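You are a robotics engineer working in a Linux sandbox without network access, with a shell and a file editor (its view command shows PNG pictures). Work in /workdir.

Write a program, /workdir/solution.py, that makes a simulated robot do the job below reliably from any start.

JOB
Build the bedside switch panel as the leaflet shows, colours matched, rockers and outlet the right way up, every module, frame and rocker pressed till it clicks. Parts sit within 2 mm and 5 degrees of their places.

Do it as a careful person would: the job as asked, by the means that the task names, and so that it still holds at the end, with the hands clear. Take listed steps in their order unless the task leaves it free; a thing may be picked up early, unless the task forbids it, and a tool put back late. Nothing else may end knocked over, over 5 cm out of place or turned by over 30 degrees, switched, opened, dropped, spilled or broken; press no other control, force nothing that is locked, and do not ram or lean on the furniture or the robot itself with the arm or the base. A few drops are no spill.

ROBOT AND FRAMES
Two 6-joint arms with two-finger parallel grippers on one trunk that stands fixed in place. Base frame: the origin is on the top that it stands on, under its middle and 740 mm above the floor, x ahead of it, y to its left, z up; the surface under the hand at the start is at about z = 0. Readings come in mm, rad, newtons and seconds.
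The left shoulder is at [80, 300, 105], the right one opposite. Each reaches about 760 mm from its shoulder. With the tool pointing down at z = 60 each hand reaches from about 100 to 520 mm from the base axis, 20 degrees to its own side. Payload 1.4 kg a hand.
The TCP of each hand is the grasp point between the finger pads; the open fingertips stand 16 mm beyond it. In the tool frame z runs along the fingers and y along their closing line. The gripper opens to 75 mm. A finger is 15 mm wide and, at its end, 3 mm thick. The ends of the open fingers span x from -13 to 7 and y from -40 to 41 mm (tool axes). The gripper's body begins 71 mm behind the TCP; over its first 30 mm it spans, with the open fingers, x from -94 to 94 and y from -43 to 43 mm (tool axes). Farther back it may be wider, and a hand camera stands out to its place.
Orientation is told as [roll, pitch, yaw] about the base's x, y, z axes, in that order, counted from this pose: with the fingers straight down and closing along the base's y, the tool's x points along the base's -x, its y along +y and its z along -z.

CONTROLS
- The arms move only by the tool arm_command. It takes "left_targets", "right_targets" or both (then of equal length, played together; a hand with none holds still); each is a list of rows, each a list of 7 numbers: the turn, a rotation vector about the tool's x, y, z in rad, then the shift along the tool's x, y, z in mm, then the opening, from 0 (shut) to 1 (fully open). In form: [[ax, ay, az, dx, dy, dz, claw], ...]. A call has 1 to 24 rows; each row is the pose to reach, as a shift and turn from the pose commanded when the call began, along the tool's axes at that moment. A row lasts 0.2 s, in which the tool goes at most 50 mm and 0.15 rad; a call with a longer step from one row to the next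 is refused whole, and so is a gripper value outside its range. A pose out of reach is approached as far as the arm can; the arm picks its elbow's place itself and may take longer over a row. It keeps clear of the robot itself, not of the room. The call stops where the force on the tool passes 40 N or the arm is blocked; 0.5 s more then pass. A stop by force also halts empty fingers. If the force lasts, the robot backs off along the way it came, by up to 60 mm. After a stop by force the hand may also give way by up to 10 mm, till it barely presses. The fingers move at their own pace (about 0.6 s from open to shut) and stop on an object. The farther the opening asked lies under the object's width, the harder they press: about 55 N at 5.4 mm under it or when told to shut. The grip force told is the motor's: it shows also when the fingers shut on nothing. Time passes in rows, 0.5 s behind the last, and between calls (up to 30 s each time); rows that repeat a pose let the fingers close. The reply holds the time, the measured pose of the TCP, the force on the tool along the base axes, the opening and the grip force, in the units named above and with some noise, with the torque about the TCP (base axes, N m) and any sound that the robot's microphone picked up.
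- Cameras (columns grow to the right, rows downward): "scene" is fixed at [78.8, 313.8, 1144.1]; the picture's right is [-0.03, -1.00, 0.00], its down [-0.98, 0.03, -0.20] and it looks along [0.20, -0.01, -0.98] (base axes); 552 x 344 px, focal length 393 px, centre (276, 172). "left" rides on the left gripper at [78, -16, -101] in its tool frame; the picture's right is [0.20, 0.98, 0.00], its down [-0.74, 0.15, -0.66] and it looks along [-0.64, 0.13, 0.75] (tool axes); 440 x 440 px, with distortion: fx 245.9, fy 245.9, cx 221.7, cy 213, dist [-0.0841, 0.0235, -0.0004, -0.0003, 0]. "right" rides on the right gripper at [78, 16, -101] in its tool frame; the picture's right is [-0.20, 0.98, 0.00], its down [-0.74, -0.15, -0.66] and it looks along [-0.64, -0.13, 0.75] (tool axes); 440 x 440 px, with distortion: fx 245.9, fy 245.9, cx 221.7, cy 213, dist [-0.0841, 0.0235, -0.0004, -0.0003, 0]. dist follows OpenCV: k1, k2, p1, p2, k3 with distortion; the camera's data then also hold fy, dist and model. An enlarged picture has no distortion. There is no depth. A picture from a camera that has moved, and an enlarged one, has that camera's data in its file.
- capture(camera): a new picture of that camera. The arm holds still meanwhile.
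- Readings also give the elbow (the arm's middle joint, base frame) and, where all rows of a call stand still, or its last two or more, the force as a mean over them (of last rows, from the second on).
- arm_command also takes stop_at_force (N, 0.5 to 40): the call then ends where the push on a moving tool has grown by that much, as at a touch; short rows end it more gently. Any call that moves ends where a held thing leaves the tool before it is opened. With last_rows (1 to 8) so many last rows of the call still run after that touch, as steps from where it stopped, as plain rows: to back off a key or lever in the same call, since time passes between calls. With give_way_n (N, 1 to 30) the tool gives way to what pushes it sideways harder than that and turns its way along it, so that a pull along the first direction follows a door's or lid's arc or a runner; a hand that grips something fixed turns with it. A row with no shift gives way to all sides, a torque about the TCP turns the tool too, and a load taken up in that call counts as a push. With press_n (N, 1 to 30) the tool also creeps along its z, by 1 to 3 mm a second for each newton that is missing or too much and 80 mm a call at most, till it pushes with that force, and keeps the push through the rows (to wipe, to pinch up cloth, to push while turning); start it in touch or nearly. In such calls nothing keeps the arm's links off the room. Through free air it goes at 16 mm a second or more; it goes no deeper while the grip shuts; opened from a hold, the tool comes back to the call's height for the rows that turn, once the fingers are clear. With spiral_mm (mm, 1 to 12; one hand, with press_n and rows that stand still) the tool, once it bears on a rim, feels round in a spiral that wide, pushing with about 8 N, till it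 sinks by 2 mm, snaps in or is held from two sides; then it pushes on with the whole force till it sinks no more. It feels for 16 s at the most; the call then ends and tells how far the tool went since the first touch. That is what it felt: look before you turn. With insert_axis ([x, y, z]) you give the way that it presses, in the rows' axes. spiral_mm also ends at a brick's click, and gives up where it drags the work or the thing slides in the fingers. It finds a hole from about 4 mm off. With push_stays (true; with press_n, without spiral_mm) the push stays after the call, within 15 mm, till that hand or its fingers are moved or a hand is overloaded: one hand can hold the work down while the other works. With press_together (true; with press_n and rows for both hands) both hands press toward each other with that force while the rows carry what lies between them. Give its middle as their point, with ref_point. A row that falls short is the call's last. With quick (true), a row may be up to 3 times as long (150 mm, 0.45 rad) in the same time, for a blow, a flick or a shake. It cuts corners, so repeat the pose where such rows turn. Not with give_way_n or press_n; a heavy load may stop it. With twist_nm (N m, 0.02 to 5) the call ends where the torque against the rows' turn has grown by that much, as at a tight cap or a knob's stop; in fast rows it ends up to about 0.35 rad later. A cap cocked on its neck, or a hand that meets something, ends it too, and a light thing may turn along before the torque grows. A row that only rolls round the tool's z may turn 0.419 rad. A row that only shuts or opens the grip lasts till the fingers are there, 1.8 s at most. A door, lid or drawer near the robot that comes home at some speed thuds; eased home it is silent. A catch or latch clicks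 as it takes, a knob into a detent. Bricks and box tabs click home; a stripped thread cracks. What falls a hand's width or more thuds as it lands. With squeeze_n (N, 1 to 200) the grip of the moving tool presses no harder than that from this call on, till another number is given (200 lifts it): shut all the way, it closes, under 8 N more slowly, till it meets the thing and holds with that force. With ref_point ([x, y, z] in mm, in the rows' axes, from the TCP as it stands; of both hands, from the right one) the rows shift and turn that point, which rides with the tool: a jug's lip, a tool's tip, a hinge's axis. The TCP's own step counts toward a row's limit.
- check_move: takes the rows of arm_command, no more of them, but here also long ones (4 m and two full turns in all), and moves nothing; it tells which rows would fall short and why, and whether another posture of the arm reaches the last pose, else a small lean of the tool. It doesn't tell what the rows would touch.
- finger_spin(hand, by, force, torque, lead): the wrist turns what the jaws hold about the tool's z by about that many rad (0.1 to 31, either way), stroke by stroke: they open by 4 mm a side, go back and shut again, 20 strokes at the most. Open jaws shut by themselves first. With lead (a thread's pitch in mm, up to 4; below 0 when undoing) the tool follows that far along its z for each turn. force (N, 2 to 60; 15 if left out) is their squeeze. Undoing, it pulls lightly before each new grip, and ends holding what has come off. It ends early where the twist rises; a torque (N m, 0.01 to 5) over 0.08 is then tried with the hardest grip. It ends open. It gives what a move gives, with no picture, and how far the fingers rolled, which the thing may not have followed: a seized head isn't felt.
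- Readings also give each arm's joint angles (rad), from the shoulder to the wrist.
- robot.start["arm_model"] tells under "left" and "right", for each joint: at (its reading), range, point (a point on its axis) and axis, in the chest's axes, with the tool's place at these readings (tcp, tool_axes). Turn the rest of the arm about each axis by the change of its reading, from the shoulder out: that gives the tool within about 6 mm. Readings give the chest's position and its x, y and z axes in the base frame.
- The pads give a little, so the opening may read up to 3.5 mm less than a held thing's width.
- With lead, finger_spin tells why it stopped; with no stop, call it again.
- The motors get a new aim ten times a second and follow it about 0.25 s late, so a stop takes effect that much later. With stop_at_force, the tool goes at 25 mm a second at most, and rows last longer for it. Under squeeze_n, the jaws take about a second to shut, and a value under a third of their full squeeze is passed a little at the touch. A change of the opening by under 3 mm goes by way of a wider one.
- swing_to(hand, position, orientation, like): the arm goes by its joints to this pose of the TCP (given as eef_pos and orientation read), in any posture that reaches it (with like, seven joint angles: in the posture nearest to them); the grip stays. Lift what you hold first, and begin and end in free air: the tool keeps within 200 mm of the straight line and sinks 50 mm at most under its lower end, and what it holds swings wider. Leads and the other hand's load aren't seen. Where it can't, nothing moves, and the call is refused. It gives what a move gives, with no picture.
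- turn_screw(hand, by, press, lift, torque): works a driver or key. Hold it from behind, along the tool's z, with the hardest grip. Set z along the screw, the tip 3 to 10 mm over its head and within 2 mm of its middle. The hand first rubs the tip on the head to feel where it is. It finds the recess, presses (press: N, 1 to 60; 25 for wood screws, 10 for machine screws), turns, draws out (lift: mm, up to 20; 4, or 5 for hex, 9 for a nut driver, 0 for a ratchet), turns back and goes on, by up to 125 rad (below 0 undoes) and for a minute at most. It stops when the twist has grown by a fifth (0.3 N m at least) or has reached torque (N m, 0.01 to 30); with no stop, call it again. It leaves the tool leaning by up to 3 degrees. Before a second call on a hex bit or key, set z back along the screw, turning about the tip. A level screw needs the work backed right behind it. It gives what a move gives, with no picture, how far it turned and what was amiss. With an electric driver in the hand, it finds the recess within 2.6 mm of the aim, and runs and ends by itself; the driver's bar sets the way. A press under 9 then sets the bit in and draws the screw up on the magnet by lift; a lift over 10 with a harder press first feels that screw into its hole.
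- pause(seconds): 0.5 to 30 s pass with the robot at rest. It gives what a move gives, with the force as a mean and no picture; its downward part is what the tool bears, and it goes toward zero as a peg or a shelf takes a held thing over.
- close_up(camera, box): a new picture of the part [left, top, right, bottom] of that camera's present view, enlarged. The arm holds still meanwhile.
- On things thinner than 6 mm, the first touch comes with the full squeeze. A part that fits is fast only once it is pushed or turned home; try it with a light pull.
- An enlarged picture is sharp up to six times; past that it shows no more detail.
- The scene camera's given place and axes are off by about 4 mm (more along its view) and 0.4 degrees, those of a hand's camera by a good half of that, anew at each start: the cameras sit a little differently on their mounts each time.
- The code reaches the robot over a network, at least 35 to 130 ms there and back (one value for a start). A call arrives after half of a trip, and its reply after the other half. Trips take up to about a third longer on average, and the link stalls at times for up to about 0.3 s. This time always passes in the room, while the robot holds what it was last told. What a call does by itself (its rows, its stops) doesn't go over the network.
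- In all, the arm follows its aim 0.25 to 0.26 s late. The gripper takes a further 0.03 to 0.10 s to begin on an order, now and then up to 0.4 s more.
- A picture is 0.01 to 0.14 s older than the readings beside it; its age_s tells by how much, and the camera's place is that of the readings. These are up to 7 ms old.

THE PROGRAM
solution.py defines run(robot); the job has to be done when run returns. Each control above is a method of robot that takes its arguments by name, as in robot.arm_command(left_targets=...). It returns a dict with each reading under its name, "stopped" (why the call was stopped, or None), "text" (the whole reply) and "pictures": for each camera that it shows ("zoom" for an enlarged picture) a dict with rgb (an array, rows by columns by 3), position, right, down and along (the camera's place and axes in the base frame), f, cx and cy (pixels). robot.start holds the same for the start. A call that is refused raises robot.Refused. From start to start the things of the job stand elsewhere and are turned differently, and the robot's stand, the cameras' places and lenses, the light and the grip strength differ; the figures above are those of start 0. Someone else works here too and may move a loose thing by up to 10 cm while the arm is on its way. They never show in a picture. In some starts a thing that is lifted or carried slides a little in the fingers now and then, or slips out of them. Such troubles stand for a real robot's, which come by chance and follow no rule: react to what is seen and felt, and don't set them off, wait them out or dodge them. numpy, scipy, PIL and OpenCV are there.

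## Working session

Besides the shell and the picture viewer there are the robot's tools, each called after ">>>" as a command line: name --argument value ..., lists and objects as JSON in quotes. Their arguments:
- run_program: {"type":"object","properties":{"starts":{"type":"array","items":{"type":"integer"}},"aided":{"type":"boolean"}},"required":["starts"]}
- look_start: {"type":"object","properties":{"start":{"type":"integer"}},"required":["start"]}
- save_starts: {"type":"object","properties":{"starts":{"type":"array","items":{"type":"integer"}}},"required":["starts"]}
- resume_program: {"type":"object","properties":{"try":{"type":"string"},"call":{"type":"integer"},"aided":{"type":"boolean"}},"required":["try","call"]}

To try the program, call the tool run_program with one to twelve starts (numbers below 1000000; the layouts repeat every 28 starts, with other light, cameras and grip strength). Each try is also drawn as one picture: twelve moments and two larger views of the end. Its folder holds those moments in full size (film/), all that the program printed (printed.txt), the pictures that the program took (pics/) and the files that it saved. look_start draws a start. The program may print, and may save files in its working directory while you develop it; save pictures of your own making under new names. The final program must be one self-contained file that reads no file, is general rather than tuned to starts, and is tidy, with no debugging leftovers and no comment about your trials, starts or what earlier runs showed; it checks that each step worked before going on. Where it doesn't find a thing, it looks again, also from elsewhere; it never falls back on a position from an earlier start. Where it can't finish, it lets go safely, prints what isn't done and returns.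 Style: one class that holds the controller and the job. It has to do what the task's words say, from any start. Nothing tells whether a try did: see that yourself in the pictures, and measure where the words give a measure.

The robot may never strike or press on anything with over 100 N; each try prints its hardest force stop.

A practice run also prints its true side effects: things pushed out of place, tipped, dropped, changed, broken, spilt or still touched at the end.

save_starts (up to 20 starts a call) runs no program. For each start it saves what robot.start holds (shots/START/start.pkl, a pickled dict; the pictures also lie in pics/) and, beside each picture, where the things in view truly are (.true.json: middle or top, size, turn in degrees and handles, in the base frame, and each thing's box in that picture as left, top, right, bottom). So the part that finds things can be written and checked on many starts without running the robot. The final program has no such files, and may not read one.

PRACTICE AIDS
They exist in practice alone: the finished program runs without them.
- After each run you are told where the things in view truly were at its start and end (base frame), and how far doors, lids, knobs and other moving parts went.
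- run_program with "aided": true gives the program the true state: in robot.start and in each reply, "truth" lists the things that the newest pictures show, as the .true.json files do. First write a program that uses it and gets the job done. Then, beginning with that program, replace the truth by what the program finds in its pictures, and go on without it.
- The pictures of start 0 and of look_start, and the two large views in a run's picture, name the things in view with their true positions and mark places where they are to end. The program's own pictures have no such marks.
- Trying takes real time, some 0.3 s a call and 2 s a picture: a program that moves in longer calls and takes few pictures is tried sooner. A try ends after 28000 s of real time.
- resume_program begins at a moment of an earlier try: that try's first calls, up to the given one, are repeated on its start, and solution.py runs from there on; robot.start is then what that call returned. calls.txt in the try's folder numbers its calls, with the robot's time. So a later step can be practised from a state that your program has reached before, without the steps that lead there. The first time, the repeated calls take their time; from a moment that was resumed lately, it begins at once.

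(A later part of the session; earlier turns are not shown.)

```bash
cd /workdir && cat src/p6.py
```

```text
    # Choosing grasps and places.

    def effort(self, hand, T, rise, balls, obstacles, blocks=(), force=0.0):
        """How awkward it is to work at T and up to a rise above it; infinite where it can't be done."""
        low = self.aim(hand, T)
        high = None if low is None else self.aim(hand, lifted(T, rise))
        if high is None:
            return np.inf
        tight = min(slack(low), slack(high), slack(low + force * yielding(hand, low, T[:3, 3])) + 0.05)
        room = self.room(hand, low, balls, obstacles, blocks)
        inside = min(self.limits.left - T[1, 3], T[1, 3] - self.limits.right, MARGIN)
        if tight < 0.045 or room.robot < 1.5 or room.blocks < -5 or room.bulk < 6 or room.side < inside - MARGIN - 10:
            return np.inf
        return (3 * lean_of(T) + 8 * max(0, 0.15 - tight) + 0.2 * max(0, 12 - min(room.robot, room.blocks))
                + 3 * max(0, 1.5 - room.blocks) + 0.3 * max(0, -room.side, -room.far))

    def seating(self, hand, part, grip, width, obstacles):
        """The least effort to seat a part with the tool at pose grip on it, and the part's pose in the box then.

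        The fingers must close square on it, and keep off the side on which it has a neighbour.
        """
        tilt, closing = np.arctan2(-grip[2, 0], -grip[2, 2]), np.abs(grip[:3, 1])
        square = closing[1] > 0.995 or (closing[0] > 0.995 and part.size[0] > 40)
        options = [(np.inf, None)]
        if square and -0.48 < tilt < 0.63 and apply(grip, TIP)[:, 2].min() > part.grip - 5:
            for goal in (part.seat @ flat(0, 0, turn * QUARTER) for turn in part.turns):
                if (goal @ grip - part.seat)[0, 3] > -25:
                    effort = self.effort(hand, self.box @ goal @ grip, part.entry + 10, hand_balls(hand, width),
                                         obstacles, force=22)
                    options.append((effort + 3 * abs(tilt), goal))
        return min(options, key=lambda option: option[0])

    def ways(self, part):
        """Each hand and grasp for a part, with the effort that is left once it is held so: by the best way
        (rest), and by way of the table (detour). What has been tried on this part counts against them."""
        ways = []
        for hand in HANDS:
            obstacles = self.obstacles(hand, parked=True)
            for grasp in part.grasps:
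                toll = sum(0.3 + 2 * np.exp(-norm(gap(way.grasp.T, grasp.T)[3:]) / 0.4)
                           for way in part.tried if way.hand == hand) + 0.7 * (hand != self.active)
                ways.append(Record(hand=hand, grasp=grasp, obstacles=obstacles, toll=toll,
                                   rest=toll + self.seating(hand, part, grasp.T, grasp.width, obstacles)[0]))
        least = min(way.rest for way in ways)
        if least == np.inf:
            raise RuntimeError("no hand reaches its place")
        for way in ways:
            way.detour = way.toll + least + REGRASP + FLIP * way.grasp.flips
            way.rest = min(way.rest, way.detour)
        return ways

    def best_way(self, ways, T, blocks, bound=np.inf, skews=SKEWS):
        """The way to pick up a part at T that leaves the least effort in all, if that is under the bound.

        A grasp may be skew, the more so across a narrow side; it then serves only to move the part.
        """
        blocks = [(P, size) for P, size in blocks if norm(P[:2, 3] - T[:2, 3]) < 190 + size[0] / 2]
        ways = [way for way in ways if T[2, :3] @ way.grasp.T[:3, 2] < -0.55]
        best = None
        for (yaw, roll), way in product(skews, ways):
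            rest = way.detour + 1 + 4 * abs(yaw) + 10 * abs(roll) if yaw or roll else way.rest
            G = T @ way.grasp.T
            if rest + 3 * lean_of(G) - abs(3 * roll) >= bound or (way.grasp.width > 22 and (roll or abs(yaw) > 0.5)):
                continue
            pad, along = apply(G, PAD), unit(np.cross(G[:3, 1], UP))
            G = pose(place=pad) @ nudge(flat(0, 0, yaw), np.r_[0, 0, 0, roll * along]) @ pose(place=-pad) @ G
            for spare, toll in ((20, 0), (10, 2)):
                opening = round(min(way.grasp.width + spare + 30 * abs(yaw), OPEN))
                if rest + toll + 3 * lean_of(G) < bound:
                    effort = rest + toll + self.effort(way.hand, G, HOVER, hand_balls(way.hand, opening),
                                                       way.obstacles, blocks)
                    if effort < bound:
                        bound, best = effort, Record(**vars(way), grip=inv(T) @ G, opening=opening, effort=effort)
        return best

    def free_spot(self, hand, ways):
        """How to put the held part down for a better grasp: its pose when let go, and when it has settled."""
        arm, blocks, obstacles = self.arms[hand], self.blocks(), self.obstacles(hand, parked=True)
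        part, grip, balls = arm.load, inv(arm.held), hand_balls(hand, round(self.width(hand) + 18))
        radius, onward = np.hypot(*part.size[:2]) / 2 + 22, min(ways, key=lambda way: way.rest).hand
        spots = [(x, y) for x in np.arange(135, self.limits.far - radius, 35)
                 for y in np.arange(self.limits.right + MARGIN, self.limits.left - MARGIN, 35)
                 if min(block_distance(np.array([(x, y, 5, radius)]), *block) for block in blocks) > 0]
        spots.sort(key=lambda spot: sum(abs(norm(spot - ROOT[user][:2]) - 330) for user in (hand, onward))
                   + 0.3 * norm(spot - (self.box @ part.seat)[:2, 3]))
        for landing in landings(part, grip):
            usable = [way for way in ways if landing.stance[2] @ way.grasp.T[:3, 2] < -0.6]
            least = min(way.rest + 3 * lean_of(landing.stance @ way.grasp.T[:3, :3]) for way in usable)
            best, bound = None, least + 9
            for count, (x, y) in enumerate(spots):
                if best and bound < least + 3 * lean_of(landing.turn @ grip[:3, :3]) + 0.15 * count + 0.3:
                    break
                for yaw in np.arange(0, 2 * np.pi, np.pi / 8):
                    T, settled = (resting(part, rz(yaw) @ R, x, y) for R in (landing.turn, landing.stance))
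                    effort = self.effort(hand, T @ grip, HOVER, balls, obstacles, blocks)
                    if effort + least < bound:
                        effort += abs(self.aim(hand, T @ grip)[5]) / 4
                        way = self.best_way(usable, settled, blocks, bound - effort, SKEWS[:1])
                        best, bound = ((T, settled), effort + way.effort) if way else (best, bound)
            if best:
                return best
        raise RuntimeError("there is no free spot for it")

    # The steps of the job.

    def take(self, part):
        """Picks a part up, unless it turns out to lie otherwise than was thought."""
        way, expected = self.best_way(self.ways(part), part.pose, self.blocks(but=part)), part.pose
        if way is None:
            self.lose(part, apply(expected, part.middle))
            raise RuntimeError("there is no grasp for it")
        hand, arm = way.hand, self.arms[way.hand]
        if not arm.calibrated:
            any(arm.calibrated for _ in self.overviews(4, [hand], self.box[:3, 3]))
            return
        self.make_room(hand)
        part.tried.append(way)
        self.travel(hand, self.reach(hand, lifted(expected @ way.grip, HOVER)), way.opening, HOVER)
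        seen = self.sight_part(hand, part)
        change = None if part.pose is None else gap(expected @ way.grip, part.pose @ way.grip)
        if change is None or norm(change[:3]) > 15 or norm(change[3:]) > 0.25:
            return
        T = seen @ way.grip
        self.settle(hand, lifted(T, 14), tolerance=1.5)
        self.stroke(hand, T, np.linspace(12, 0, 7), 0.8, T[:3, 3])
        if gap(T, self.tool(hand))[2] > 4:
            raise RuntimeError("the fingers met something")
        self.grip(hand, 0)
        if abs(self.width(hand) - way.grasp.width) > 8.5:
            self.grip(hand, way.opening)
            raise RuntimeError("the fingers missed it")
        arm.load, arm.width, arm.source, arm.insertions = part, self.width(hand), seen, 0
        arm.held = arm.taken = inv(self.tool(hand)) @ T @ inv(way.grasp.T)
        self.lose(part, apply(seen, part.middle))
        self.stroke(hand, T, np.linspace(4, HOVER, 4), 0, T[:3, 3])
        self.sight_load(hand, self.surroundings(part, part.last_seen, 100))

    def sight_part(self, hand, part):
        """Measures a loose part from close by; gives its pose as seen from there, if it is found."""
        guess, middle = part.pose, apply(part.pose, part.middle)
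        view = self.look(hand, middle, part.size[1] / 2 + 40)
        if guess[2, 2] == 1:
            sighting = self.recognise(view, part, guess, 4, 0.08)
        else:
            sighting = self.recognise(view, part, guess, 5, 0.12, 0.1)
        if sighting is None:
            view = self.look(hand)
            view.tones = tones(view)
            sighting = self.hunt(view, part, middle, 100)
        if sighting is None:
            return self.lose(part, middle)
        self.note(sighting)
        return sighting.seen

    def sight_load(self, hand, others):
        """Measures how the held part sits in the fingers, where it may have slid; gives the close-up."""
        def attempt(step, shift, turn):
            T = view.tool @ pose(place=PAD) @ nudge(pose(), np.r_[0, 0, 0, step]) @ pose(place=-PAD) @ arm.taken
            covariance = spread(pose(view.tool[:3, :3], T[:3, 3]), shift, turn, apply(view.tool, PAD))
            return fit(view, arm.load.shape, T, covariance, view.fingers + others, limit=300)

        arm = self.arms[hand]
        view = self.look(hand, (self.tool(hand) @ arm.held)[:3, 3], 60 + 0.4 * arm.load.size[1])
        seen = attempt((0, 0, 0), (1.5, 1, 1.5), (0.015, 0.02, 0.015))
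        for step in ((0, 0, 0), (0, 0, 0.2), (0, 0, -0.2), (0, 0.3, 0), (0, -0.3, 0)):
            if seen.score < 0.5 or not any(step):
                slid = attempt(step, (6, 1, 5), (0.03, 0.12, 0.07))
                seen = max(seen, Record(**vars(slid), slid=True), key=lambda s: s.score - 0.06 * hasattr(s, "slid"))
        if seen.score < 0.32:
            arm.insertions += 1
            raise RuntimeError("it doesn't show in the hand")
        arm.held = inv(view.tool) @ seen.T
        arm.taken = arm.held if hasattr(seen, "slid") else arm.taken
        return view

    def put_down(self, hand, spot, settled):
        """Lowers the held part to a spot till it bears on something, and lets go."""
        arm, part = self.arms[hand], self.arms[hand].load
        T = spot @ inv(arm.held)
        self.travel(hand, self.reach(hand, lifted(T, HOVER), lean=True), depth=HOVER)
        self.stroke(hand, T, np.linspace(HOVER - 3, -3, 10), np.linspace(0, 3, 10), spot[:3, 3])
        if gap(T, self.tool(hand))[2] > 8 and spot is not arm.source and len(self.taken_spots) < 3:
            self.taken_spots.append((flat(*spot[:2, 3]), (70, 70, 36)))
            raise RuntimeError("the spot for it is not free")
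        self.stroke(hand, self.tool(hand), [0], 0.5, spot[:3, 3])
        self.let_go(hand, 18)
        part.pose = settled

    def let_go(self, hand, wider):
        self.grip(hand, self.arms[hand].width + wider)
        self.arms[hand].load = None

    def line_up(self, hand, goal, box):
        """Brings the held part just over its place, by close-ups of both; gives the box as seen from there."""
        arm = self.arms[hand]
        for attempt in range(5):
            self.settle(hand, lifted(box @ goal @ inv(arm.held), arm.load.entry + 5))
            view = self.sight_load(hand, [(self.panel(), box)])
            held = view.tool @ arm.held
            seen = fit(view, self.panel(), box, spread(box, 2, 0.01, held[:3, 3]), view.fingers, (arm.load.shape, held))
            if seen.score < 0.42:
                raise RuntimeError("the box is not where it was")
            box, miss = seen.T, gap(seen.T @ goal, held)
            if norm(miss[:2]) < 0.5 + 0.1 * attempt and norm(miss[3:]) < 0.03:
                break
        return box

    def insert(self, hand, goal):
        """Lowers the held part into its place, presses a module in as far as the grip allows, and lets go."""
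        arm, part = self.arms[hand], self.arms[hand].load
        arm.insertions += 1
        self.travel(hand, self.reach(hand, lifted(self.box @ goal @ inv(arm.held), part.entry + 16), lean=True))
        view = self.sight_load(hand, [(self.panel(), self.box)])
        box = self.sight_box(view, (part.shape, view.tool @ arm.held))
        if box is None:
            self.box_found = False
            raise RuntimeError("the box is not where it was")
        self.sounds, heights = [], np.r_[np.arange(part.entry + 4, part.low, -1.1), part.low, part.low]
        for _ in range(3):
            box = self.line_up(hand, goal, box)
            T, centre = box @ goal @ inv(arm.held), (box @ goal)[:3, 3]
            self.stroke(hand, T, heights, np.r_[np.full(len(heights) - 2, 0.5), 1.5, 3], centre)
            if self.clicked or gap(T, self.tool(hand))[2] < part.inside:
                break
            self.stroke(hand, T, [part.inside + 3, part.entry + 5], 0, centre)
        else:
            raise RuntimeError("it doesn't go in")
        if part.kind == "module":
            self.stroke(hand, T, np.r_[np.linspace(part.low, 8, 5), np.linspace(8, 0, 8)],
                        np.r_[np.full(5, 3), np.linspace(4, 24, 8)], centre)
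            self.stroke(hand, T, max(gap(T, self.tool(hand))[2], 0), [8, 3, 1], centre)
        self.let_go(hand, 8.5)
        part.placed, part.box, part.presses = True, box, 0
        self.stroke(hand, T, [6, 12, 18], 0, centre)
        part.seated = self.clicked and part.kind == "module"

    def approach(self, part, box):
        """Brings a hand over a part that lies in its place; gives the hand and its pose on the part."""
        def effort(option):
            hand, grip = option
            T = box @ part.seat @ grip
            return (self.effort(hand, T, 16, hand_balls(hand, part.span), self.obstacles(hand, parked=True), force=25)
                    + (3 * norm(gap(self.tool(hand), T)[3:]) if hand == self.active else 20))

        turns = range(4) if part.size[0] > 40 else (0, 2)
        grips = [finger_pose(turn, tilt, part.face) for turn in turns for tilt in TILTS[:6]]
        hand, grip = min(product(HANDS, grips), key=effort)
        over = lifted(box @ part.seat @ grip, 16)
        self.make_room(hand)
        step = gap(self.tool(hand), over)
        if norm(step[:2]) > 45 or norm(step[3:]) > 0.45:
            self.travel(hand, self.reach(hand, over), part.span)
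        self.move(hand, [self.reach(hand, over)], part.span)
        return hand, grip

    def inspect(self, hand, part):
        """Looks whether a part lies in its place. One that has snapped, bears pressing and lies flush is home."""
        guess = lifted(self.box @ part.seat, part.low / 3)
        view = self.look(hand, guess[:3, 3], 60 + 0.4 * part.size[1])
        box = self.sight_box(view, (part.shape, guess))
        if box is None:
            self.box_found = False
            raise RuntimeError("the box is not where it was")
        sighting = self.recognise(view, part, lifted(box @ part.seat, part.low / 3), 2, 0.05, 0.08)
        if sighting is None:
            return self.lose(part, guess[:3, 3])
        T = inv(box) @ sighting.seen
        part.seated = (part.presses > 1 and "snap" in self.sounds and self.in_place(part, T)
                       and gap(part.seat, T)[2] < 1.5)
        if not part.seated:
            self.note(sighting)
        part.box = box

    def press(self, part, force):
        """Presses on a part that lies in its place; without a measure of the box from close by, it looks first."""
        hand, grip = self.approach(part, self.box if part.box is None else part.box)
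        if part.box is None:
            return self.inspect(hand, part)
        T, centre = part.box @ part.seat @ grip, (part.box @ part.seat)[:3, 3]
        self.settle(hand, lifted(T, 14), tolerance=2)
        self.stroke(hand, T, np.r_[np.linspace(12, 3, 5), np.linspace(3, 0, 6)],
                    np.r_[np.zeros(5), np.linspace(3, force, 6)], centre)
        self.stroke(hand, T, [0, 0, 0, 8, 16], [force / 2, force / 5, 0, 0, 0], centre)
        part.presses, part.box, part.seated = part.presses + 1, None, part.seated or self.clicked
        return None

    def deliver(self, hand):
        """Takes the held part to its place, or to the table if it needs another grasp."""
        arm = self.arms[hand]
        ways = self.ways(arm.load)
        effort, goal = self.seating(hand, arm.load, inv(arm.held), round(arm.width), self.obstacles(hand))
        if effort < min(way.detour - way.toll for way in ways) + 1 and arm.insertions < 3:
            self.insert(hand, goal)
        else:
            self.put_down(hand, *self.free_spot(hand, ways))

    def advance(self, part):
        """Takes the next step toward seating a part."""
        hand, arm = self.active, self.arms[self.active]
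        if arm.load and self.width(hand) < arm.width - 8:
            arm.load = None
            self.lose(part, self.tool(hand)[:3, 3] * [1, 1, 0] + 30 * UP)
        if not self.box_found:
            any(self.overviews(6, [hand] if arm.load else HANDS, self.box[:3, 3]))
        elif arm.load:
            self.deliver(hand)
        elif part.placed:
            self.press(part, 30 if part.presses else 22)
        elif part.pose is None:
            self.search(part)
        else:
            self.take(part)

    def choose_frame(self, part):
        """Frames are alike: this gang gets the loose one that lies farthest toward its end of the box."""
        frames = [other for other in self.loose() if other.kind == "frame"]
        other = min(frames, key=lambda frame: (inv(self.box) @ frame.pose)[0, 3], default=part)
        part.pose, part.sighting, other.pose, other.sighting = other.pose, other.sighting, part.pose, part.sighting

    def seat(self, part):
        """Works on a part till it has clicked home, or till too much has gone wrong."""
        self.sounds, troubles = [], 0
        if part.kind == "frame":
            self.choose_frame(part)
        for _ in range(60):
            try:
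                self.advance(part)
            except (RuntimeError, self.robot.Refused) as trouble:
                print(f"{part.name}: {trouble}")
                troubles += 1
            if part.seated or troubles > MOST_TROUBLES:
                break

    def build(self):
        """Seats the parts in their order, and presses again on any that may have been pulled loose meanwhile."""
        for _ in range(3):
            with suppress(RuntimeError, self.robot.Refused):
                self.survey()
                break
        for part in self.parts:
            self.seat(part)
            if not part.seated:
                return
            loosened, self.loosened = self.loosened, []
            for other in self.parts:
                covered = any(top.seated and top.kind == "rocker" and top.seat[0, 3] == other.seat[0, 3]
                              for top in self.parts if other.kind == "module")
                if any(other is one for one in loosened) and not covered:
                    with suppress(RuntimeError, self.robot.Refused):
                        other.box = self.box
                        self.press(other, 22)

    def finish(self):
        """Puts back what is still held, withdraws, and tells what is left undone."""
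        arm = self.arms[self.active]
        for _ in range(3):
            with suppress(RuntimeError, self.robot.Refused):
                if arm.load:
                    self.put_down(self.active, arm.source, arm.source)
                self.travel(self.active, self.vantage([self.active], self.box[None, :3, 3], 1)[1], 0)
                break
        undone = [part.name for part in self.parts if not part.seated]
        print("Not done: " + ", ".join(undone) if undone else "The panel is built.")


def run(robot):
    builder = PanelBuilder(robot)
    builder.build()
    builder.finish()
```

```bash
cd /workdir && cat src/p4.py
```

```text
# -------------------------------------------------------------------------------------- controller

VANTAGE = np.array([0.0, -0.21, 0.01, -0.25, -0.86, 1.83])  # the camera high up, looking down
PARKED = np.array([0.0, -0.45, -0.7, -0.12, 0.0, 0.0])  # the hand drawn up out of the other's way
MAST = np.array([(0, 0, z, 38) for z in range(0, 600, 25)], float)
FEET = [(flat(0, 0), (104, 104, 58))] + [(flat(*ROOT[hand][:2]), (80, 236, 66)) for hand in HANDS]
HOVER = 24.0  # the height over its grasp from which a part is looked at
REGRASP = 4.0  # the effort of putting a part down and taking it up again
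FLIP = 10.0  # the same, with a quarter turn onto another face
CRUISE = 88.0  # the height of the hand's lowest point on its way over the kit
HIGH = 190.0  # the same for anywhere else
MARGIN = 55.0  # how far the table is taken to be free beyond the outermost parts
MOST_TROUBLES = 9  # with one part, before the job is given up
DITHER = np.array([1, 1, -1, 1, 1, 1]) * (np.linspace(0.016, 0.001, 20) * (-1) ** np.arange(20))[:, None]
ERRORS = {"left": slice(0, 11), "right": slice(11, 22)}  # each arm's errors in the estimated state
BOX = slice(22, 25)  # the box's x, y and yaw in it


class PanelBuilder:
    """Drives both arms, keeps track of the kit, and builds the panel."""

    def __init__(self, robot):
        self.robot, self.reply = robot, robot.start
        self.parts, self.bare_box, self.box_found = kit(), box_shape(), False
        self.state = np.r_[np.tile(np.radians([0, 0, 0, 0, 0, 0, 0.12, 0.3, 0, 0, 0]), 2), 0, 0, 0]
        self.doubt = block_diag(*map(arm_doubt, HANDS), np.eye(3))
        self.limits = Record(left=-1000.0, right=1000.0, far=480.0)
        self.active, self.sounds, self.loosened, self.taken_spots = "left", [], [], []
        self.arms, self.random = {}, np.random.default_rng(0)
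        for hand in HANDS:
            picture = robot.start["pictures"][hand]
            self.arms[hand] = Record(
                command=None, in_step=False, opening=OPEN, bias=np.zeros(6), load=None,
                shift=None, calibrated=False, parked=False, balks=[],
                lens=make_view(picture, inv(chain(hand, self.posture(hand)).tool) @ camera_pose(picture)))

    # Where the arms are. Postures are joint angles as the motors read them; poses are true ones.

    def posture(self, hand):
        roll, pitch, yaw = self.reply[f"{hand}_orientation"]
        return solve(hand, pose(rz(yaw) @ ry(pitch) @ rx(roll) @ DOWN, self.reply[f"{hand}_eef_pos"]))

    def width(self, hand):
        return self.reply[f"{hand}_gripper_width"]

    def joint_error(self, hand, q):
        errors = self.state[ERRORS[hand]]
        return errors[:6] + np.r_[0, errors[6:8] * gravity_load(hand, q), 0, 0, 0]

    def true_arm(self, hand, q):
        return chain(hand, q + self.joint_error(hand, q), self.state[ERRORS[hand]][8:])

    def tool(self, hand, q=None):
        return self.true_arm(hand, self.posture(hand) if q is None else q).tool

    def aim(self, hand, T):
        """The posture that puts the tool at T; None if there is none."""
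        errors = self.state[ERRORS[hand]]
        q = solve(hand, pose(place=-errors[8:]) @ T)
        if q is None or q[2] < STRAIGHT + 0.2:
            return None
        q = q - self.joint_error(hand, q - errors[:6])
        return q if slack(q) > 0.01 else None

    def reach(self, hand, T, lean=False):
        """As aim, but it must succeed; if need be and allowed, the tool leans outward a little."""
        axis = np.cross(unit((T[:3, 3] - ROOT[hand]) * [1, 1, 0]), UP)
        for angle in (0, 0.03, 0.06, 0.1) if lean else (0,):
            q = self.aim(hand, nudge(T, np.r_[0, 0, 0, angle * axis]))
            if q is not None:
                return q
        raise RuntimeError(f"the {hand} hand does not reach there")

    # Moving.

    def resync(self, hand):
        """Makes the commanded pose known, by a short swing upward from where the hand is."""
        arm = self.arms[hand]
        arm.command = self.posture(hand) + arm.bias
        q = np.clip(arm.command - [0, 0.05, 0, 0, 0, 0], LOWEST + 0.03, HIGHEST - 0.03)
        T = chain(hand, q).tool
        with suppress(self.robot.Refused):
            self.reply = self.robot.swing_to(
                hand=hand, position=T[:3, 3].tolist(), like=list(self.reply[f"{hand}_joint angles"]),
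                orientation=Rotation.from_matrix(T[:3, :3] @ DOWN).as_euler("xyz").tolist())
            arm.command, arm.in_step = q, not self.reply["stopped"]

    def listen(self, hand):
        """A part snaps when it is pressed home, and pops when it comes off again."""
        sounds = re.findall("snap|pop", str(self.reply.get("heard")).replace("click", "snap"))
        self.sounds += sounds
        if "pop" in sounds:
            self.loosened += [part for part in self.parts if part.seated
                              and norm((self.box @ part.seat - self.tool(hand))[:2, 3]) < 100]

    @property
    def clicked(self):
        return self.sounds[-1:] == ["snap"]

    def targets(self, hand, path):
        """The rows that command these postures."""
        arm, turn, rows = self.arms[hand], np.zeros(3), []
        for q in path:
            shift, short = np.split(gap(pose(), inv(chain(hand, arm.command).tool) @ chain(hand, q).tool), 2)
            turn = min(short, short - 2 * np.pi * unit(short), key=lambda option: norm(option - turn))
            rows.append(np.r_[turn, shift, arm.opening / OPEN].tolist())
        return {f"{hand}_targets": rows}

    def balked(self, hand, path, reply):
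        """Whether a reply tells that the robot would meet itself on a path; more room is then kept there."""
        row = re.search(r"row (\d+): the arm would meet", reply["text"])
        if row:
            q = path[int(row[1]) - 1]
            distance = self.room(hand, q, self.outline(hand), self.obstacles(hand)).robot
            self.arms[hand].balks.append((q, max(distance, 0) + 6))
        return bool(row)

    def move(self, hand, path, opening=None):
        """Plays a list of postures, each for at least one row."""
        arm = self.arms[hand]
        if not arm.in_step:
            self.resync(hand)
        arm.opening, arm.parked = arm.opening if opening is None else min(opening, OPEN), False
        rows = [arm.command]
        for q in path:
            q = np.clip(q + arm.bias, LOWEST + 0.005, HIGHEST - 0.005)
            tools = [chain(hand, between).tool for between in np.linspace(rows[-1], q, 5)]
            steps = 4 * np.array([gap(A, B) for A, B in zip(tools, tools[1:])])
            count = max(norm(steps[:, :3], axis=1).max() / 36, norm(steps[:, 3:], axis=1).max() / 0.135)
            rows += list(np.linspace(rows[-1], q, int(count) + 2)[1:])
        for first in range(1, len(rows), 24):
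            batch = rows[first:first + 24]
            self.reply, arm.command = self.robot.arm_command(**self.targets(hand, batch)), batch[-1]
            self.listen(hand)
            trouble = self.reply["stopped"] or next((key for key in self.reply if "out of reach" in key), None)
            if trouble:
                self.balked(hand, batch, self.reply)
                arm.in_step = False
                raise RuntimeError(f"{hand} arm: {trouble}")

    def grip(self, hand, opening):
        self.move(hand, [self.arms[hand].command - self.arms[hand].bias] * 4, opening)

    def settle(self, hand, T, tolerance=0.5, rounds=2):
        """Brings the tool exactly to T: a fading tremor frees the joints of their friction."""
        arm, q = self.arms[hand], self.reach(hand, T)
        for _ in range(rounds):
            self.move(hand, [q, *(q + DITHER), q, q])
            miss = gap(T, self.tool(hand))
            if norm(miss[:3] * [1, 1, 0.4]) < tolerance:
                break
            arm.bias += 0.7 * (q - self.posture(hand))

    def stroke(self, hand, T, heights, forces, point):
        """Takes the tool through heights above T while it bears down on a point with these forces."""
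        per_newton = yielding(hand, self.reach(hand, T), point)
        path = [self.reach(hand, lifted(T, height)) + force * per_newton
                for height, force in zip(*np.broadcast_arrays(heights, forces))]
        self.move(hand, path + path[-1:] * 2)

    # Keeping clear.

    def outline(self, hand, opening=0):
        """Balls in the tool frame around the hand, opened at least so far, and around what it holds."""
        arm = self.arms[hand]
        balls = hand_balls(hand, round(max(opening, self.width(hand))))
        return np.r_[balls, np.c_[apply(arm.held, arm.load.corners), np.zeros(8)]] if arm.load else balls

    def cruise(self):
        return max([CRUISE] + [apply(part.pose, part.corners)[:, 2].max() + 20 for part in self.loose()])

    def obstacles(self, hand, parked=False):
        """Balls around the camera mast and the other arm, as it stands or once it is parked."""
        other = HANDS[hand == "left"]
        arm = self.true_arm(other, PARKED if parked else self.posture(other))
        return np.concatenate([MAST, *arm_balls(arm, hand_balls(other, OPEN))])

    def room(self, hand, q, balls, obstacles, blocks=()):
        """The hand's distances: from the robot, from the blocks, from the sides and the far edge of the
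        kit's area, and from the table (height: of all of it; bulk: of all but the fingers)."""
        wrist, upper, fore = arm_balls(self.true_arm(hand, q), balls)
        x, y, z, radius = np.r_[wrist, upper[-1:]].T
        high = z - radius > HIGH - 10
        left = np.where(high, max(self.limits.left, 400), self.limits.left)
        right = np.where(high, min(self.limits.right, -400), self.limits.right)
        side, far = (np.minimum(left - y, y - right) - radius).min(), (self.limits.far + 0.4 * z - x - radius).min()
        as_read = arm_balls(chain(hand, q), balls)
        robot = min(ball_distance(*as_read[:2]), *(block_distance(as_read[0], *foot) for foot in FEET),
                    ball_distance(wrist, upper) + 5, ball_distance(np.r_[wrist, upper], obstacles) - 10,
                    ball_distance(fore, obstacles))
        robot -= sum(extra * np.exp(-4 * norm(q - balk) ** 2) for balk, extra in self.arms[hand].balks)
        return Record(robot=robot, blocks=min((block_distance(wrist, *block) for block in blocks), default=np.inf),
                      side=side, far=far, least=min(robot, side, far),
                      height=(z - radius).min(), bulk=(z - radius)[radius > 2].min())

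    def way_out(self, hand, q, room):
        """Postures that lead from q straight up to cruising height, and then away from what is near."""
        def shifted(step):
            near = solve(hand, pose(place=step) @ chain(hand, path[-1]).tool)
            if near is None or near[2] < STRAIGHT + 0.2:
                near = path[-1] - [0, 0.04, 0, 0, 0, 0]
            return np.clip(near, LOWEST + 0.03, HIGHEST - 0.03)

        path = [q]
        height = self.cruise() if self.limits.right < self.tool(hand, q)[1, 3] < self.limits.left else HIGH
        while room(path[-1]).height < height and len(path) < 15:
            path.append(shifted(UP * min(18, height + 1 - room(path[-1]).height)))
        while room(path[-1]).least < 12 and len(path) < 25:
            best = max(map(shifted, 20 * np.r_[np.eye(3), -np.eye(3)[:2]]), key=lambda near: room(near).least)
            if room(best).least < room(path[-1]).least + 2:
                break
            path.append(best)
        return path

    def route(self, hand, start, goal, balls):
        """The way up from one posture, and the way across and down to another, bent till it is clear."""
        def room(q):
            return self.room(hand, q, balls, obstacles)

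        def lacks(postures):
            return np.array([max(0, wanted - r.least, cruise - 4 - r.height) for r in map(room, postures)])

        def cost(postures, lack):
            return lack.sum() + 20 * (np.diff(postures, axis=0) ** 2).sum()

        obstacles, cruise, random = self.obstacles(hand), self.cruise(), self.random
        out, back = self.way_out(hand, start, room), self.way_out(hand, goal, room)
        wanted = min(10, room(out[-1]).least, room(back[-1]).least) - 2
        path = np.linspace(out[-1], back[-1], int(np.abs(out[-1] - back[-1]).max() / 0.12) + 3)
        lack, along = lacks(path), np.linspace(0, 1, len(path))
        for _ in range(300):
            if lack.max() < 1:
                break
            bump = np.interp(along, (0, along[1:-1][lack[1:-1].argmax()], 1), (0, 1, 0)) ** random.uniform(0.5, 3)
            change = random.normal(0, [1, 1, 1, 1, 1, 3]) * random.choice([0.03, 0.15]) * (random.random(6) < 0.6)
            trial = np.clip(path + bump[:, None] * change, LOWEST + 0.01, HIGHEST - 0.01)
            trial_lack = lacks(trial)
            if cost(trial, trial_lack) < cost(path, lack):
                path, lack = trial, trial_lack
        if lack.max() > 8:
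            raise RuntimeError(f"there is no clear way for the {hand} arm")
        return out[1:], [*path[1:], *back[-2::-1], goal]

    def travel(self, hand, goal, opening=None, depth=0.0):
        """Moves to a posture in free air, once the robot agrees to the way and to going down by a depth there.

        An empty hand may change its opening once it is up.
        """
        if not self.arms[hand].in_step:
            self.resync(hand)
        balls, low = self.outline(hand, opening or 0), solve(hand, lifted(chain(hand, goal).tool, -depth))
        for _ in range(4):
            up, onward = self.route(hand, self.posture(hand), goal, balls)
            path = thinned(np.array(up + onward + ([] if low is None else [low])), 24)
            if not self.balked(hand, path, self.robot.check_move(**self.targets(hand, path))):
                break
            if min(self.room(hand, q, balls, self.obstacles(hand)).robot for q in path[-2:]) < -2:
                raise RuntimeError("the arm would meet the robot there")
        if opening is not None and up:
            self.move(hand, up)
            up = []
        self.move(hand, up + onward, opening)

    def park(self, hand):
        self.travel(hand, PARKED)
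        self.arms[hand].parked = True

    def make_room(self, hand):
        """Hands the work to this arm, and parks the other if it has worked or is over the kit."""
        other = HANDS[hand == "left"]
        over = self.box_found and self.limits.right - 120 < self.tool(other)[1, 3] < self.limits.left + 120
        if not self.arms[other].parked and (over or other == self.active):
            self.park(other)
        self.active = hand
```

```bash
cd /workdir && cat src/p5.py
```

```text
    # Looking.

    def lens(self, hand, q):
        """The hand's camera at posture q, without a picture."""
        return Record(**{**vars(self.arms[hand].lens), "T": self.tool(hand, q) @ self.arms[hand].lens.T})

    def look(self, hand, centre=None, radius=None):
        """A picture from the hand's camera; given a centre, a close-up of the ball around it."""
        arm, q = self.arms[hand], self.posture(hand)
        if centre is None:
            picture = self.robot.capture(camera=hand)["pictures"][hand]
        else:
            lens = self.lens(hand, q)
            half = np.clip(lens.f * radius / norm(centre - lens.T[:3, 3]), 40, lens.size.min() / 2 - 1)
            middle = np.clip(project(lens, centre), half, lens.size - half)
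            box = [int(edge) for edge in np.r_[middle - half, middle + half]]
            picture = self.robot.close_up(camera=hand, box=box)["pictures"]["zoom"]
        view = make_view(picture, inv(chain(hand, q).tool) @ camera_pose(picture))
        view.T[:3, 3] += 0 if arm.shift is None else arm.shift
        solids = hand_solids(self.width(hand))
        view.hand, view.mount, view.hand_shape, view.hidden = hand, view.T, shape(solids), hidden_by(view, solids)
        view.close_ups = []
        self.align(view)
        return view

    def enlarged(self, view, points):
        """A close-up that shows these points of the newest view, taken now unless there is one already."""
        for close_up in view.close_ups:
            if in_sight(close_up, points).all():
                return close_up
        middle = points.mean(axis=0)
        view.close_ups.append(self.look(view.hand, middle, max(0.37 * norm(middle - view.T[:3, 3]), 80)))
        return view.close_ups[-1]

    def align(self, view):
        """Sets the newest view where the present estimate puts the hand."""
        view.tool = self.tool(view.hand)
        view.T, view.fingers = view.tool @ view.mount, [(view.hand_shape, view.tool)]

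    def measure_mount(self, hand):
        """Finds from a picture of the open fingers how the camera really sits on the hand."""
        view = self.look(hand, apply(self.tool(hand), (-10, 0, -8)), 68)
        seen = fit(view, view.hand_shape, view.tool, spread(view.tool, 2.2, 0.002), rounds=4)
        if seen.score > 0.3:
            self.arms[hand].shift = -(inv(view.tool) @ seen.T)[:3, 3]

    @property
    def box(self):
        return flat(*self.state[BOX])

    def panel(self):
        """The shape of the box with the parts that have clicked home."""
        return joined([(self.bare_box, np.eye(4))] + [(part.shape, part.seat) for part in self.parts if part.seated])

    def uncertainty(self, view, T, is_box=False):
        """How errors of the state would shift a thing at T as the view shows it, and that shift's covariance."""
        errors = self.state[ERRORS[view.hand]]
        H = np.zeros((6, len(self.state)))
        H[:, ERRORS[view.hand]] = -sensitivity(view.hand, self.posture(view.hand) + errors[:6], T[:3, 3] - errors[8:])
        H[[0, 1, 5], BOX] = np.eye(3) * is_box
        return H, H @ self.doubt @ H.T + spread(T, 1.0, 0.006, view.tool[:3, 3])

    def learn(self, view, seen):
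        """Refines the estimate of the box and of the arm's errors from a fit; gives the box as seen."""
        H, covariance = self.uncertainty(view, self.box, is_box=True)
        gain, in_hand = self.doubt @ H.T @ inv(covariance + seen.covariance), inv(view.tool) @ seen.T
        self.state += gain @ gap(self.box, seen.T)
        self.doubt -= gain @ H @ self.doubt
        self.arms[view.hand].calibrated = True
        self.align(view)
        for part in self.parts:
            self.update_pose(part)
        return view.tool @ in_hand

    def sight_box(self, view, front=None):
        """Measures the box where it is expected; None if it doesn't show there."""
        self.doubt[BOX, BOX] += np.diag([1.0, 1.0, 0.004]) ** 2
        covariance = self.uncertainty(view, self.box, is_box=True)[1]
        seen = fit(view, self.panel(), self.box, covariance, view.fingers, front, rounds=4)
        return self.learn(view, seen) if seen.score > 0.42 and seen.length > 450 else None

    def find_box(self, view):
        """Searches a whole picture for the box."""
        model, yaws = self.panel(), np.arange(-np.pi, 0, 0.09)
        guesses = candidates(view, skin(model, BOX_SIZE, 3.0, 0.05), 6, yaws, 3, view.T[1, 3], 520)
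        fits = [fit(view, model, T, spread(T, (18, 6, 6), (0.03, 0.03, 0.05)), view.fingers, rounds=4, limit=300)
                for _, guess in guesses for T in (guess, guess @ flat(0, 0, np.pi))]
        best = max((seen for seen in fits if seen.length > 250), key=lambda seen: seen.score, default=None)
        if best and best.score > 0.45 and best.length > 1100:
            self.state[BOX] = *best.T[:2, 3], yaw_of(best.T)
            self.doubt[BOX, :] = self.doubt[:, BOX] = 0
            self.doubt[BOX, BOX] = np.diag([100, 100, 0.3]) ** 2
            self.box_found = True
            self.learn(view, best)

    def surroundings(self, part, near, reach):
        """The shapes and poses of the known things around a place, but for this part."""
        things = [(other.shape, other.pose) for other in self.loose()
                  if other is not part and norm(other.pose[:2, 3] - near[:2]) < reach + other.size[1] / 2]
        by_box = block_distance(np.array([(*near[:2], 5, reach)]), self.box, BOX_SIZE) < 0
        return things + [(self.panel(), self.box)] * int(by_box)

    def recognise(self, view, part, guess, shift, turn, lean=0.003):
        """Measures a part that lies near the guess, give or take a shift, a turn and a lean; None if it doesn't."""
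        def rated(seen):
            """A frame's hole shows what it lies on, and only a part's face has a pattern to go by."""
            seen.patterned = seen.T[2, 2] > 0.7 and (part.kind != "frame" or lean < 0.01)
            seen.alike = likeness(view, part, seen.T) if seen.patterned else 0.56
            seen.merit = 2 * seen.score + seen.alike
            return seen

        def fitted(T, tilt):
            shifts, turns = (shift, shift, 0.3 + 30 * lean), (tilt, tilt, turn)
            own = spread(pose(place=T[:3, 3]), shifts, turns, apply(T, part.middle))
            return rated(fit(view, part.shape, T, self.uncertainty(view, T)[1] + own, others, limit=300))

        others = view.fingers + self.surroundings(part, apply(guess, part.middle), 70)
        first = fitted(guess, lean)
        if lean > 0.01:
            lying = fitted(levelled(part, first.T), 0.05 if part.kind == "module" else 0.01)
            first = lying if lying.merit > first.merit - 0.15 else first
        turned = [first.T @ flat(0, 0, k * QUARTER) for k in range(1, 4 // len(part.turns)) if first.patterned]
        seen = max([first] + [rated(fit(view, part.shape, T, spread(T, 1.5, 0.02), others, limit=300))
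                              for T in turned if likeness(view, part, T) > 0.25], key=lambda seen: seen.merit)
        rivals = [likeness(view, other, seen.T) for other in self.parts if seen.patterned and other.size == part.size]
        if seen.score < 0.37 or seen.merit < 1.3 or seen.alike < max([0.3] + rivals) - 0.02:
            return None
        level = seen.T[2, 2] > 0.995 and seen.T[2, 3] < 9
        return Record(part=part, merit=seen.merit, hand=view.hand, q=self.posture(view.hand), level=level,
                      eye=view.mount[:3, 3], T=inv(view.tool) @ seen.T, seen=seen.T)

    def note(self, sighting):
        """Takes a sighting as a part's pose. One that lies in its place is pressed; after two vain presses, it
        counts as loose, and is put in anew."""
        part = sighting.part
        part.placed, part.box = part.presses < 2 and self.in_place(part, inv(self.box) @ sighting.seen), None
        part.pose, part.sighting = None, None if part.placed else sighting
        self.update_pose(part)

    def in_place(self, part, T):
        misses = [gap(part.seat @ flat(0, 0, turn * QUARTER), T) for turn in part.turns]
        return any(norm(miss[:2]) < 2.5 and miss[2] < part.inside and norm(miss[3:]) < 0.12 for miss in misses)

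    def lose(self, part, near):
        part.last_seen, part.pose, part.sighting, part.placed = near, None, None, False

    def update_pose(self, part):
        """Puts a part where it was last seen; one that stands on the table is put on it along that line of sight."""
        if part.sighting:
            tool = self.tool(part.sighting.hand, part.sighting.q)
            eye, T = apply(tool, part.sighting.eye), tool @ part.sighting.T
            ray = apply(T, part.face * UP) - eye
            part.pose = flat(*(eye + ray * (part.face - eye[2]) / ray[2])[:2], yaw_of(T)) if part.sighting.level else T

    def loose(self):
        return [part for part in self.parts if part.pose is not None]

    def blocks(self, but=None):
        """The poses and sizes of what stands on the table."""
        box = [(self.box, (*BOX_SIZE[:2], 20)), (self.box, (347, 89, PLATE))]
        box += [(self.box @ part.seat, part.size) for part in self.parts if part.seated]
        return box + [(part.pose, part.size) for part in self.loose() if part is not but] + self.taken_spots

    def occupied(self, T):
        return any(block_distance(np.array([[*T[:2, 3], 5, 8]]), *block) < 0 for block in self.blocks())

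    def scan(self, view):
        """Searches a whole picture for missing parts that stand on the table, and checks each find in a close-up."""
        missing = [part for part in self.parts if part.pose is None and not part.placed]
        frames = [part for part in missing if part.kind == "frame"]
        sightings = []
        for part in [part for part in missing if part.kind != "frame"] + frames[:1]:
            yaws = np.arange(0, 2 * np.pi / len(part.turns), np.pi / 12)
            for score, guess in candidates(view, part.skin, 3, yaws, 6, self.box[1, 3], 440):
                corners = apply(guess, np.c_[rect(0, 0, *np.add(part.size[:2], 10)), np.full(4, part.face)])
                if score > 0.42 and not self.occupied(guess) and in_sight(view, corners).all():
                    sightings.append(self.recognise(self.enlarged(view, corners), part, guess, 4, 0.15))
        for sighting in sorted(filter(None, sightings), key=lambda sighting: -sighting.merit):
            if sighting.part.kind == "frame":
                sighting.part = next((frame for frame in frames if frame.pose is None), frames[0])
            if sighting.part.pose is None and not self.occupied(sighting.seen):
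                self.note(sighting)

    def hunt(self, view, part, near, reach):
        """Searches a whole picture for a part that may lie any way up around a place; None if it doesn't show."""
        scene = joined([(self.bare_box, lifted(self.box, -100))] + self.surroundings(part, near, 1.5 * reach))
        sightings = [self.recognise(self.enlarged(view, apply(guess, part.corners)), part, guess, 4, 0.12, 0.12)
                     for guess in stray_poses(view, part, scene, near, reach, 6)
                     if in_sight(view, apply(guess, part.corners)).mean() > 0.7]
        return max(filter(None, sightings), key=lambda sighting: sighting.merit, default=None)

    def vantage(self, hands, cells, weights):
        """The high posture from which one of these hands sees the most of the weighted cells."""
        options = []
        for hand in hands:
            balls, obstacles = self.outline(hand, OPEN), self.obstacles(hand, parked=True)
            for side, turn, pitch in product((1, -1), np.arange(-1.2, 1.3, 0.2), (0, 0.16)):
                q = VANTAGE * [1, 1, 1, 1, side, side] + [turn + self.random.uniform(-0.1, 0.1), 0, pitch, pitch, 0, 0]
                if self.room(hand, q, balls, obstacles).least > 10:
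                    lens = self.lens(hand, q)
                    pixels = project(lens, cells)
                    shown = within(lens, pixels, 25) & (pixels[:, 1] < 170 + 0.5 * np.abs(pixels[:, 0] - 220))
                    shown &= norm(cells[:, :2] - lens.T[:2, 3], axis=1) < 360
                    gain = (weights * shown).sum() * (1.0 if hand == self.active else 0.6)
                    options.append((gain, hand, q, shown))
        return max(options, key=lambda option: option[0])[1:]

    def overviews(self, count, hands=HANDS, near=None):
        """Whole pictures of the table, or of a place on it, from one high posture after another."""
        cells = np.stack(np.meshgrid(np.arange(50, 610, 25), np.arange(-500, 900, 25), 20), axis=-1).reshape(-1, 3)
        unseen = np.ones(len(cells))
        for _ in range(count):
            if near is not None:
                weights = np.exp(-norm(cells[:, :2] - near[:2], axis=1) / 70)
            elif self.box_found:
                weights = np.abs(cells[:, 1] - self.box[1, 3]) < 400
            else:
                weights = (np.abs(cells[:, 0] - 270) < 100) & (np.abs(cells[:, 1] - 200) < 400)
            hand, q, shown = self.vantage(hands, cells, weights * unseen)
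            unseen[shown] *= 0.15
            arm = self.arms[hand]
            self.make_room(hand)
            self.travel(hand, q, None if arm.load else OPEN if arm.shift is None else 0)
            if arm.shift is None and not arm.load:
                self.measure_mount(hand)
                self.grip(hand, 0)
            view = self.look(hand)
            view.tones = tones(view)
            if not self.box_found or self.sight_box(view) is None:
                self.find_box(view)
            if self.box_found:
                yield view

    def survey(self):
        """Finds the box and the parts."""
        for view in self.overviews(12):
            self.scan(view)
            self.set_limits()
            if len(self.loose()) == len(self.parts):
                break

    def search(self, part):
        """Looks for a part around the place where it was last seen, and then all over the table."""
        for near, count in ((part.last_seen, 0 if part.last_seen is None else 4), (None, 10)):
            for tries, view in enumerate(self.overviews(count, near=near)):
                self.scan(view)
                if part.pose is None and near is not None:
                    sighting = self.hunt(view, part, near, 150 + 30 * tries)
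                    if sighting:
                        self.note(sighting)
                if part.pose is not None or part.placed:
                    return
        raise RuntimeError("it is nowhere to be seen")

    def set_limits(self):
        """The hands keep to the area that the kit takes up, as nothing else is known to be free."""
        y = [part.pose[1, 3] for part in self.loose()] + [self.box[1, 3] - 250, self.box[1, 3] + 250]
        x = [part.pose[0, 3] for part in self.loose() if part.kind == "frame"] + [self.box[0, 3] + 150]
        self.limits = Record(left=max(y) + MARGIN, right=min(y) - MARGIN, far=max(x) + 48)
```

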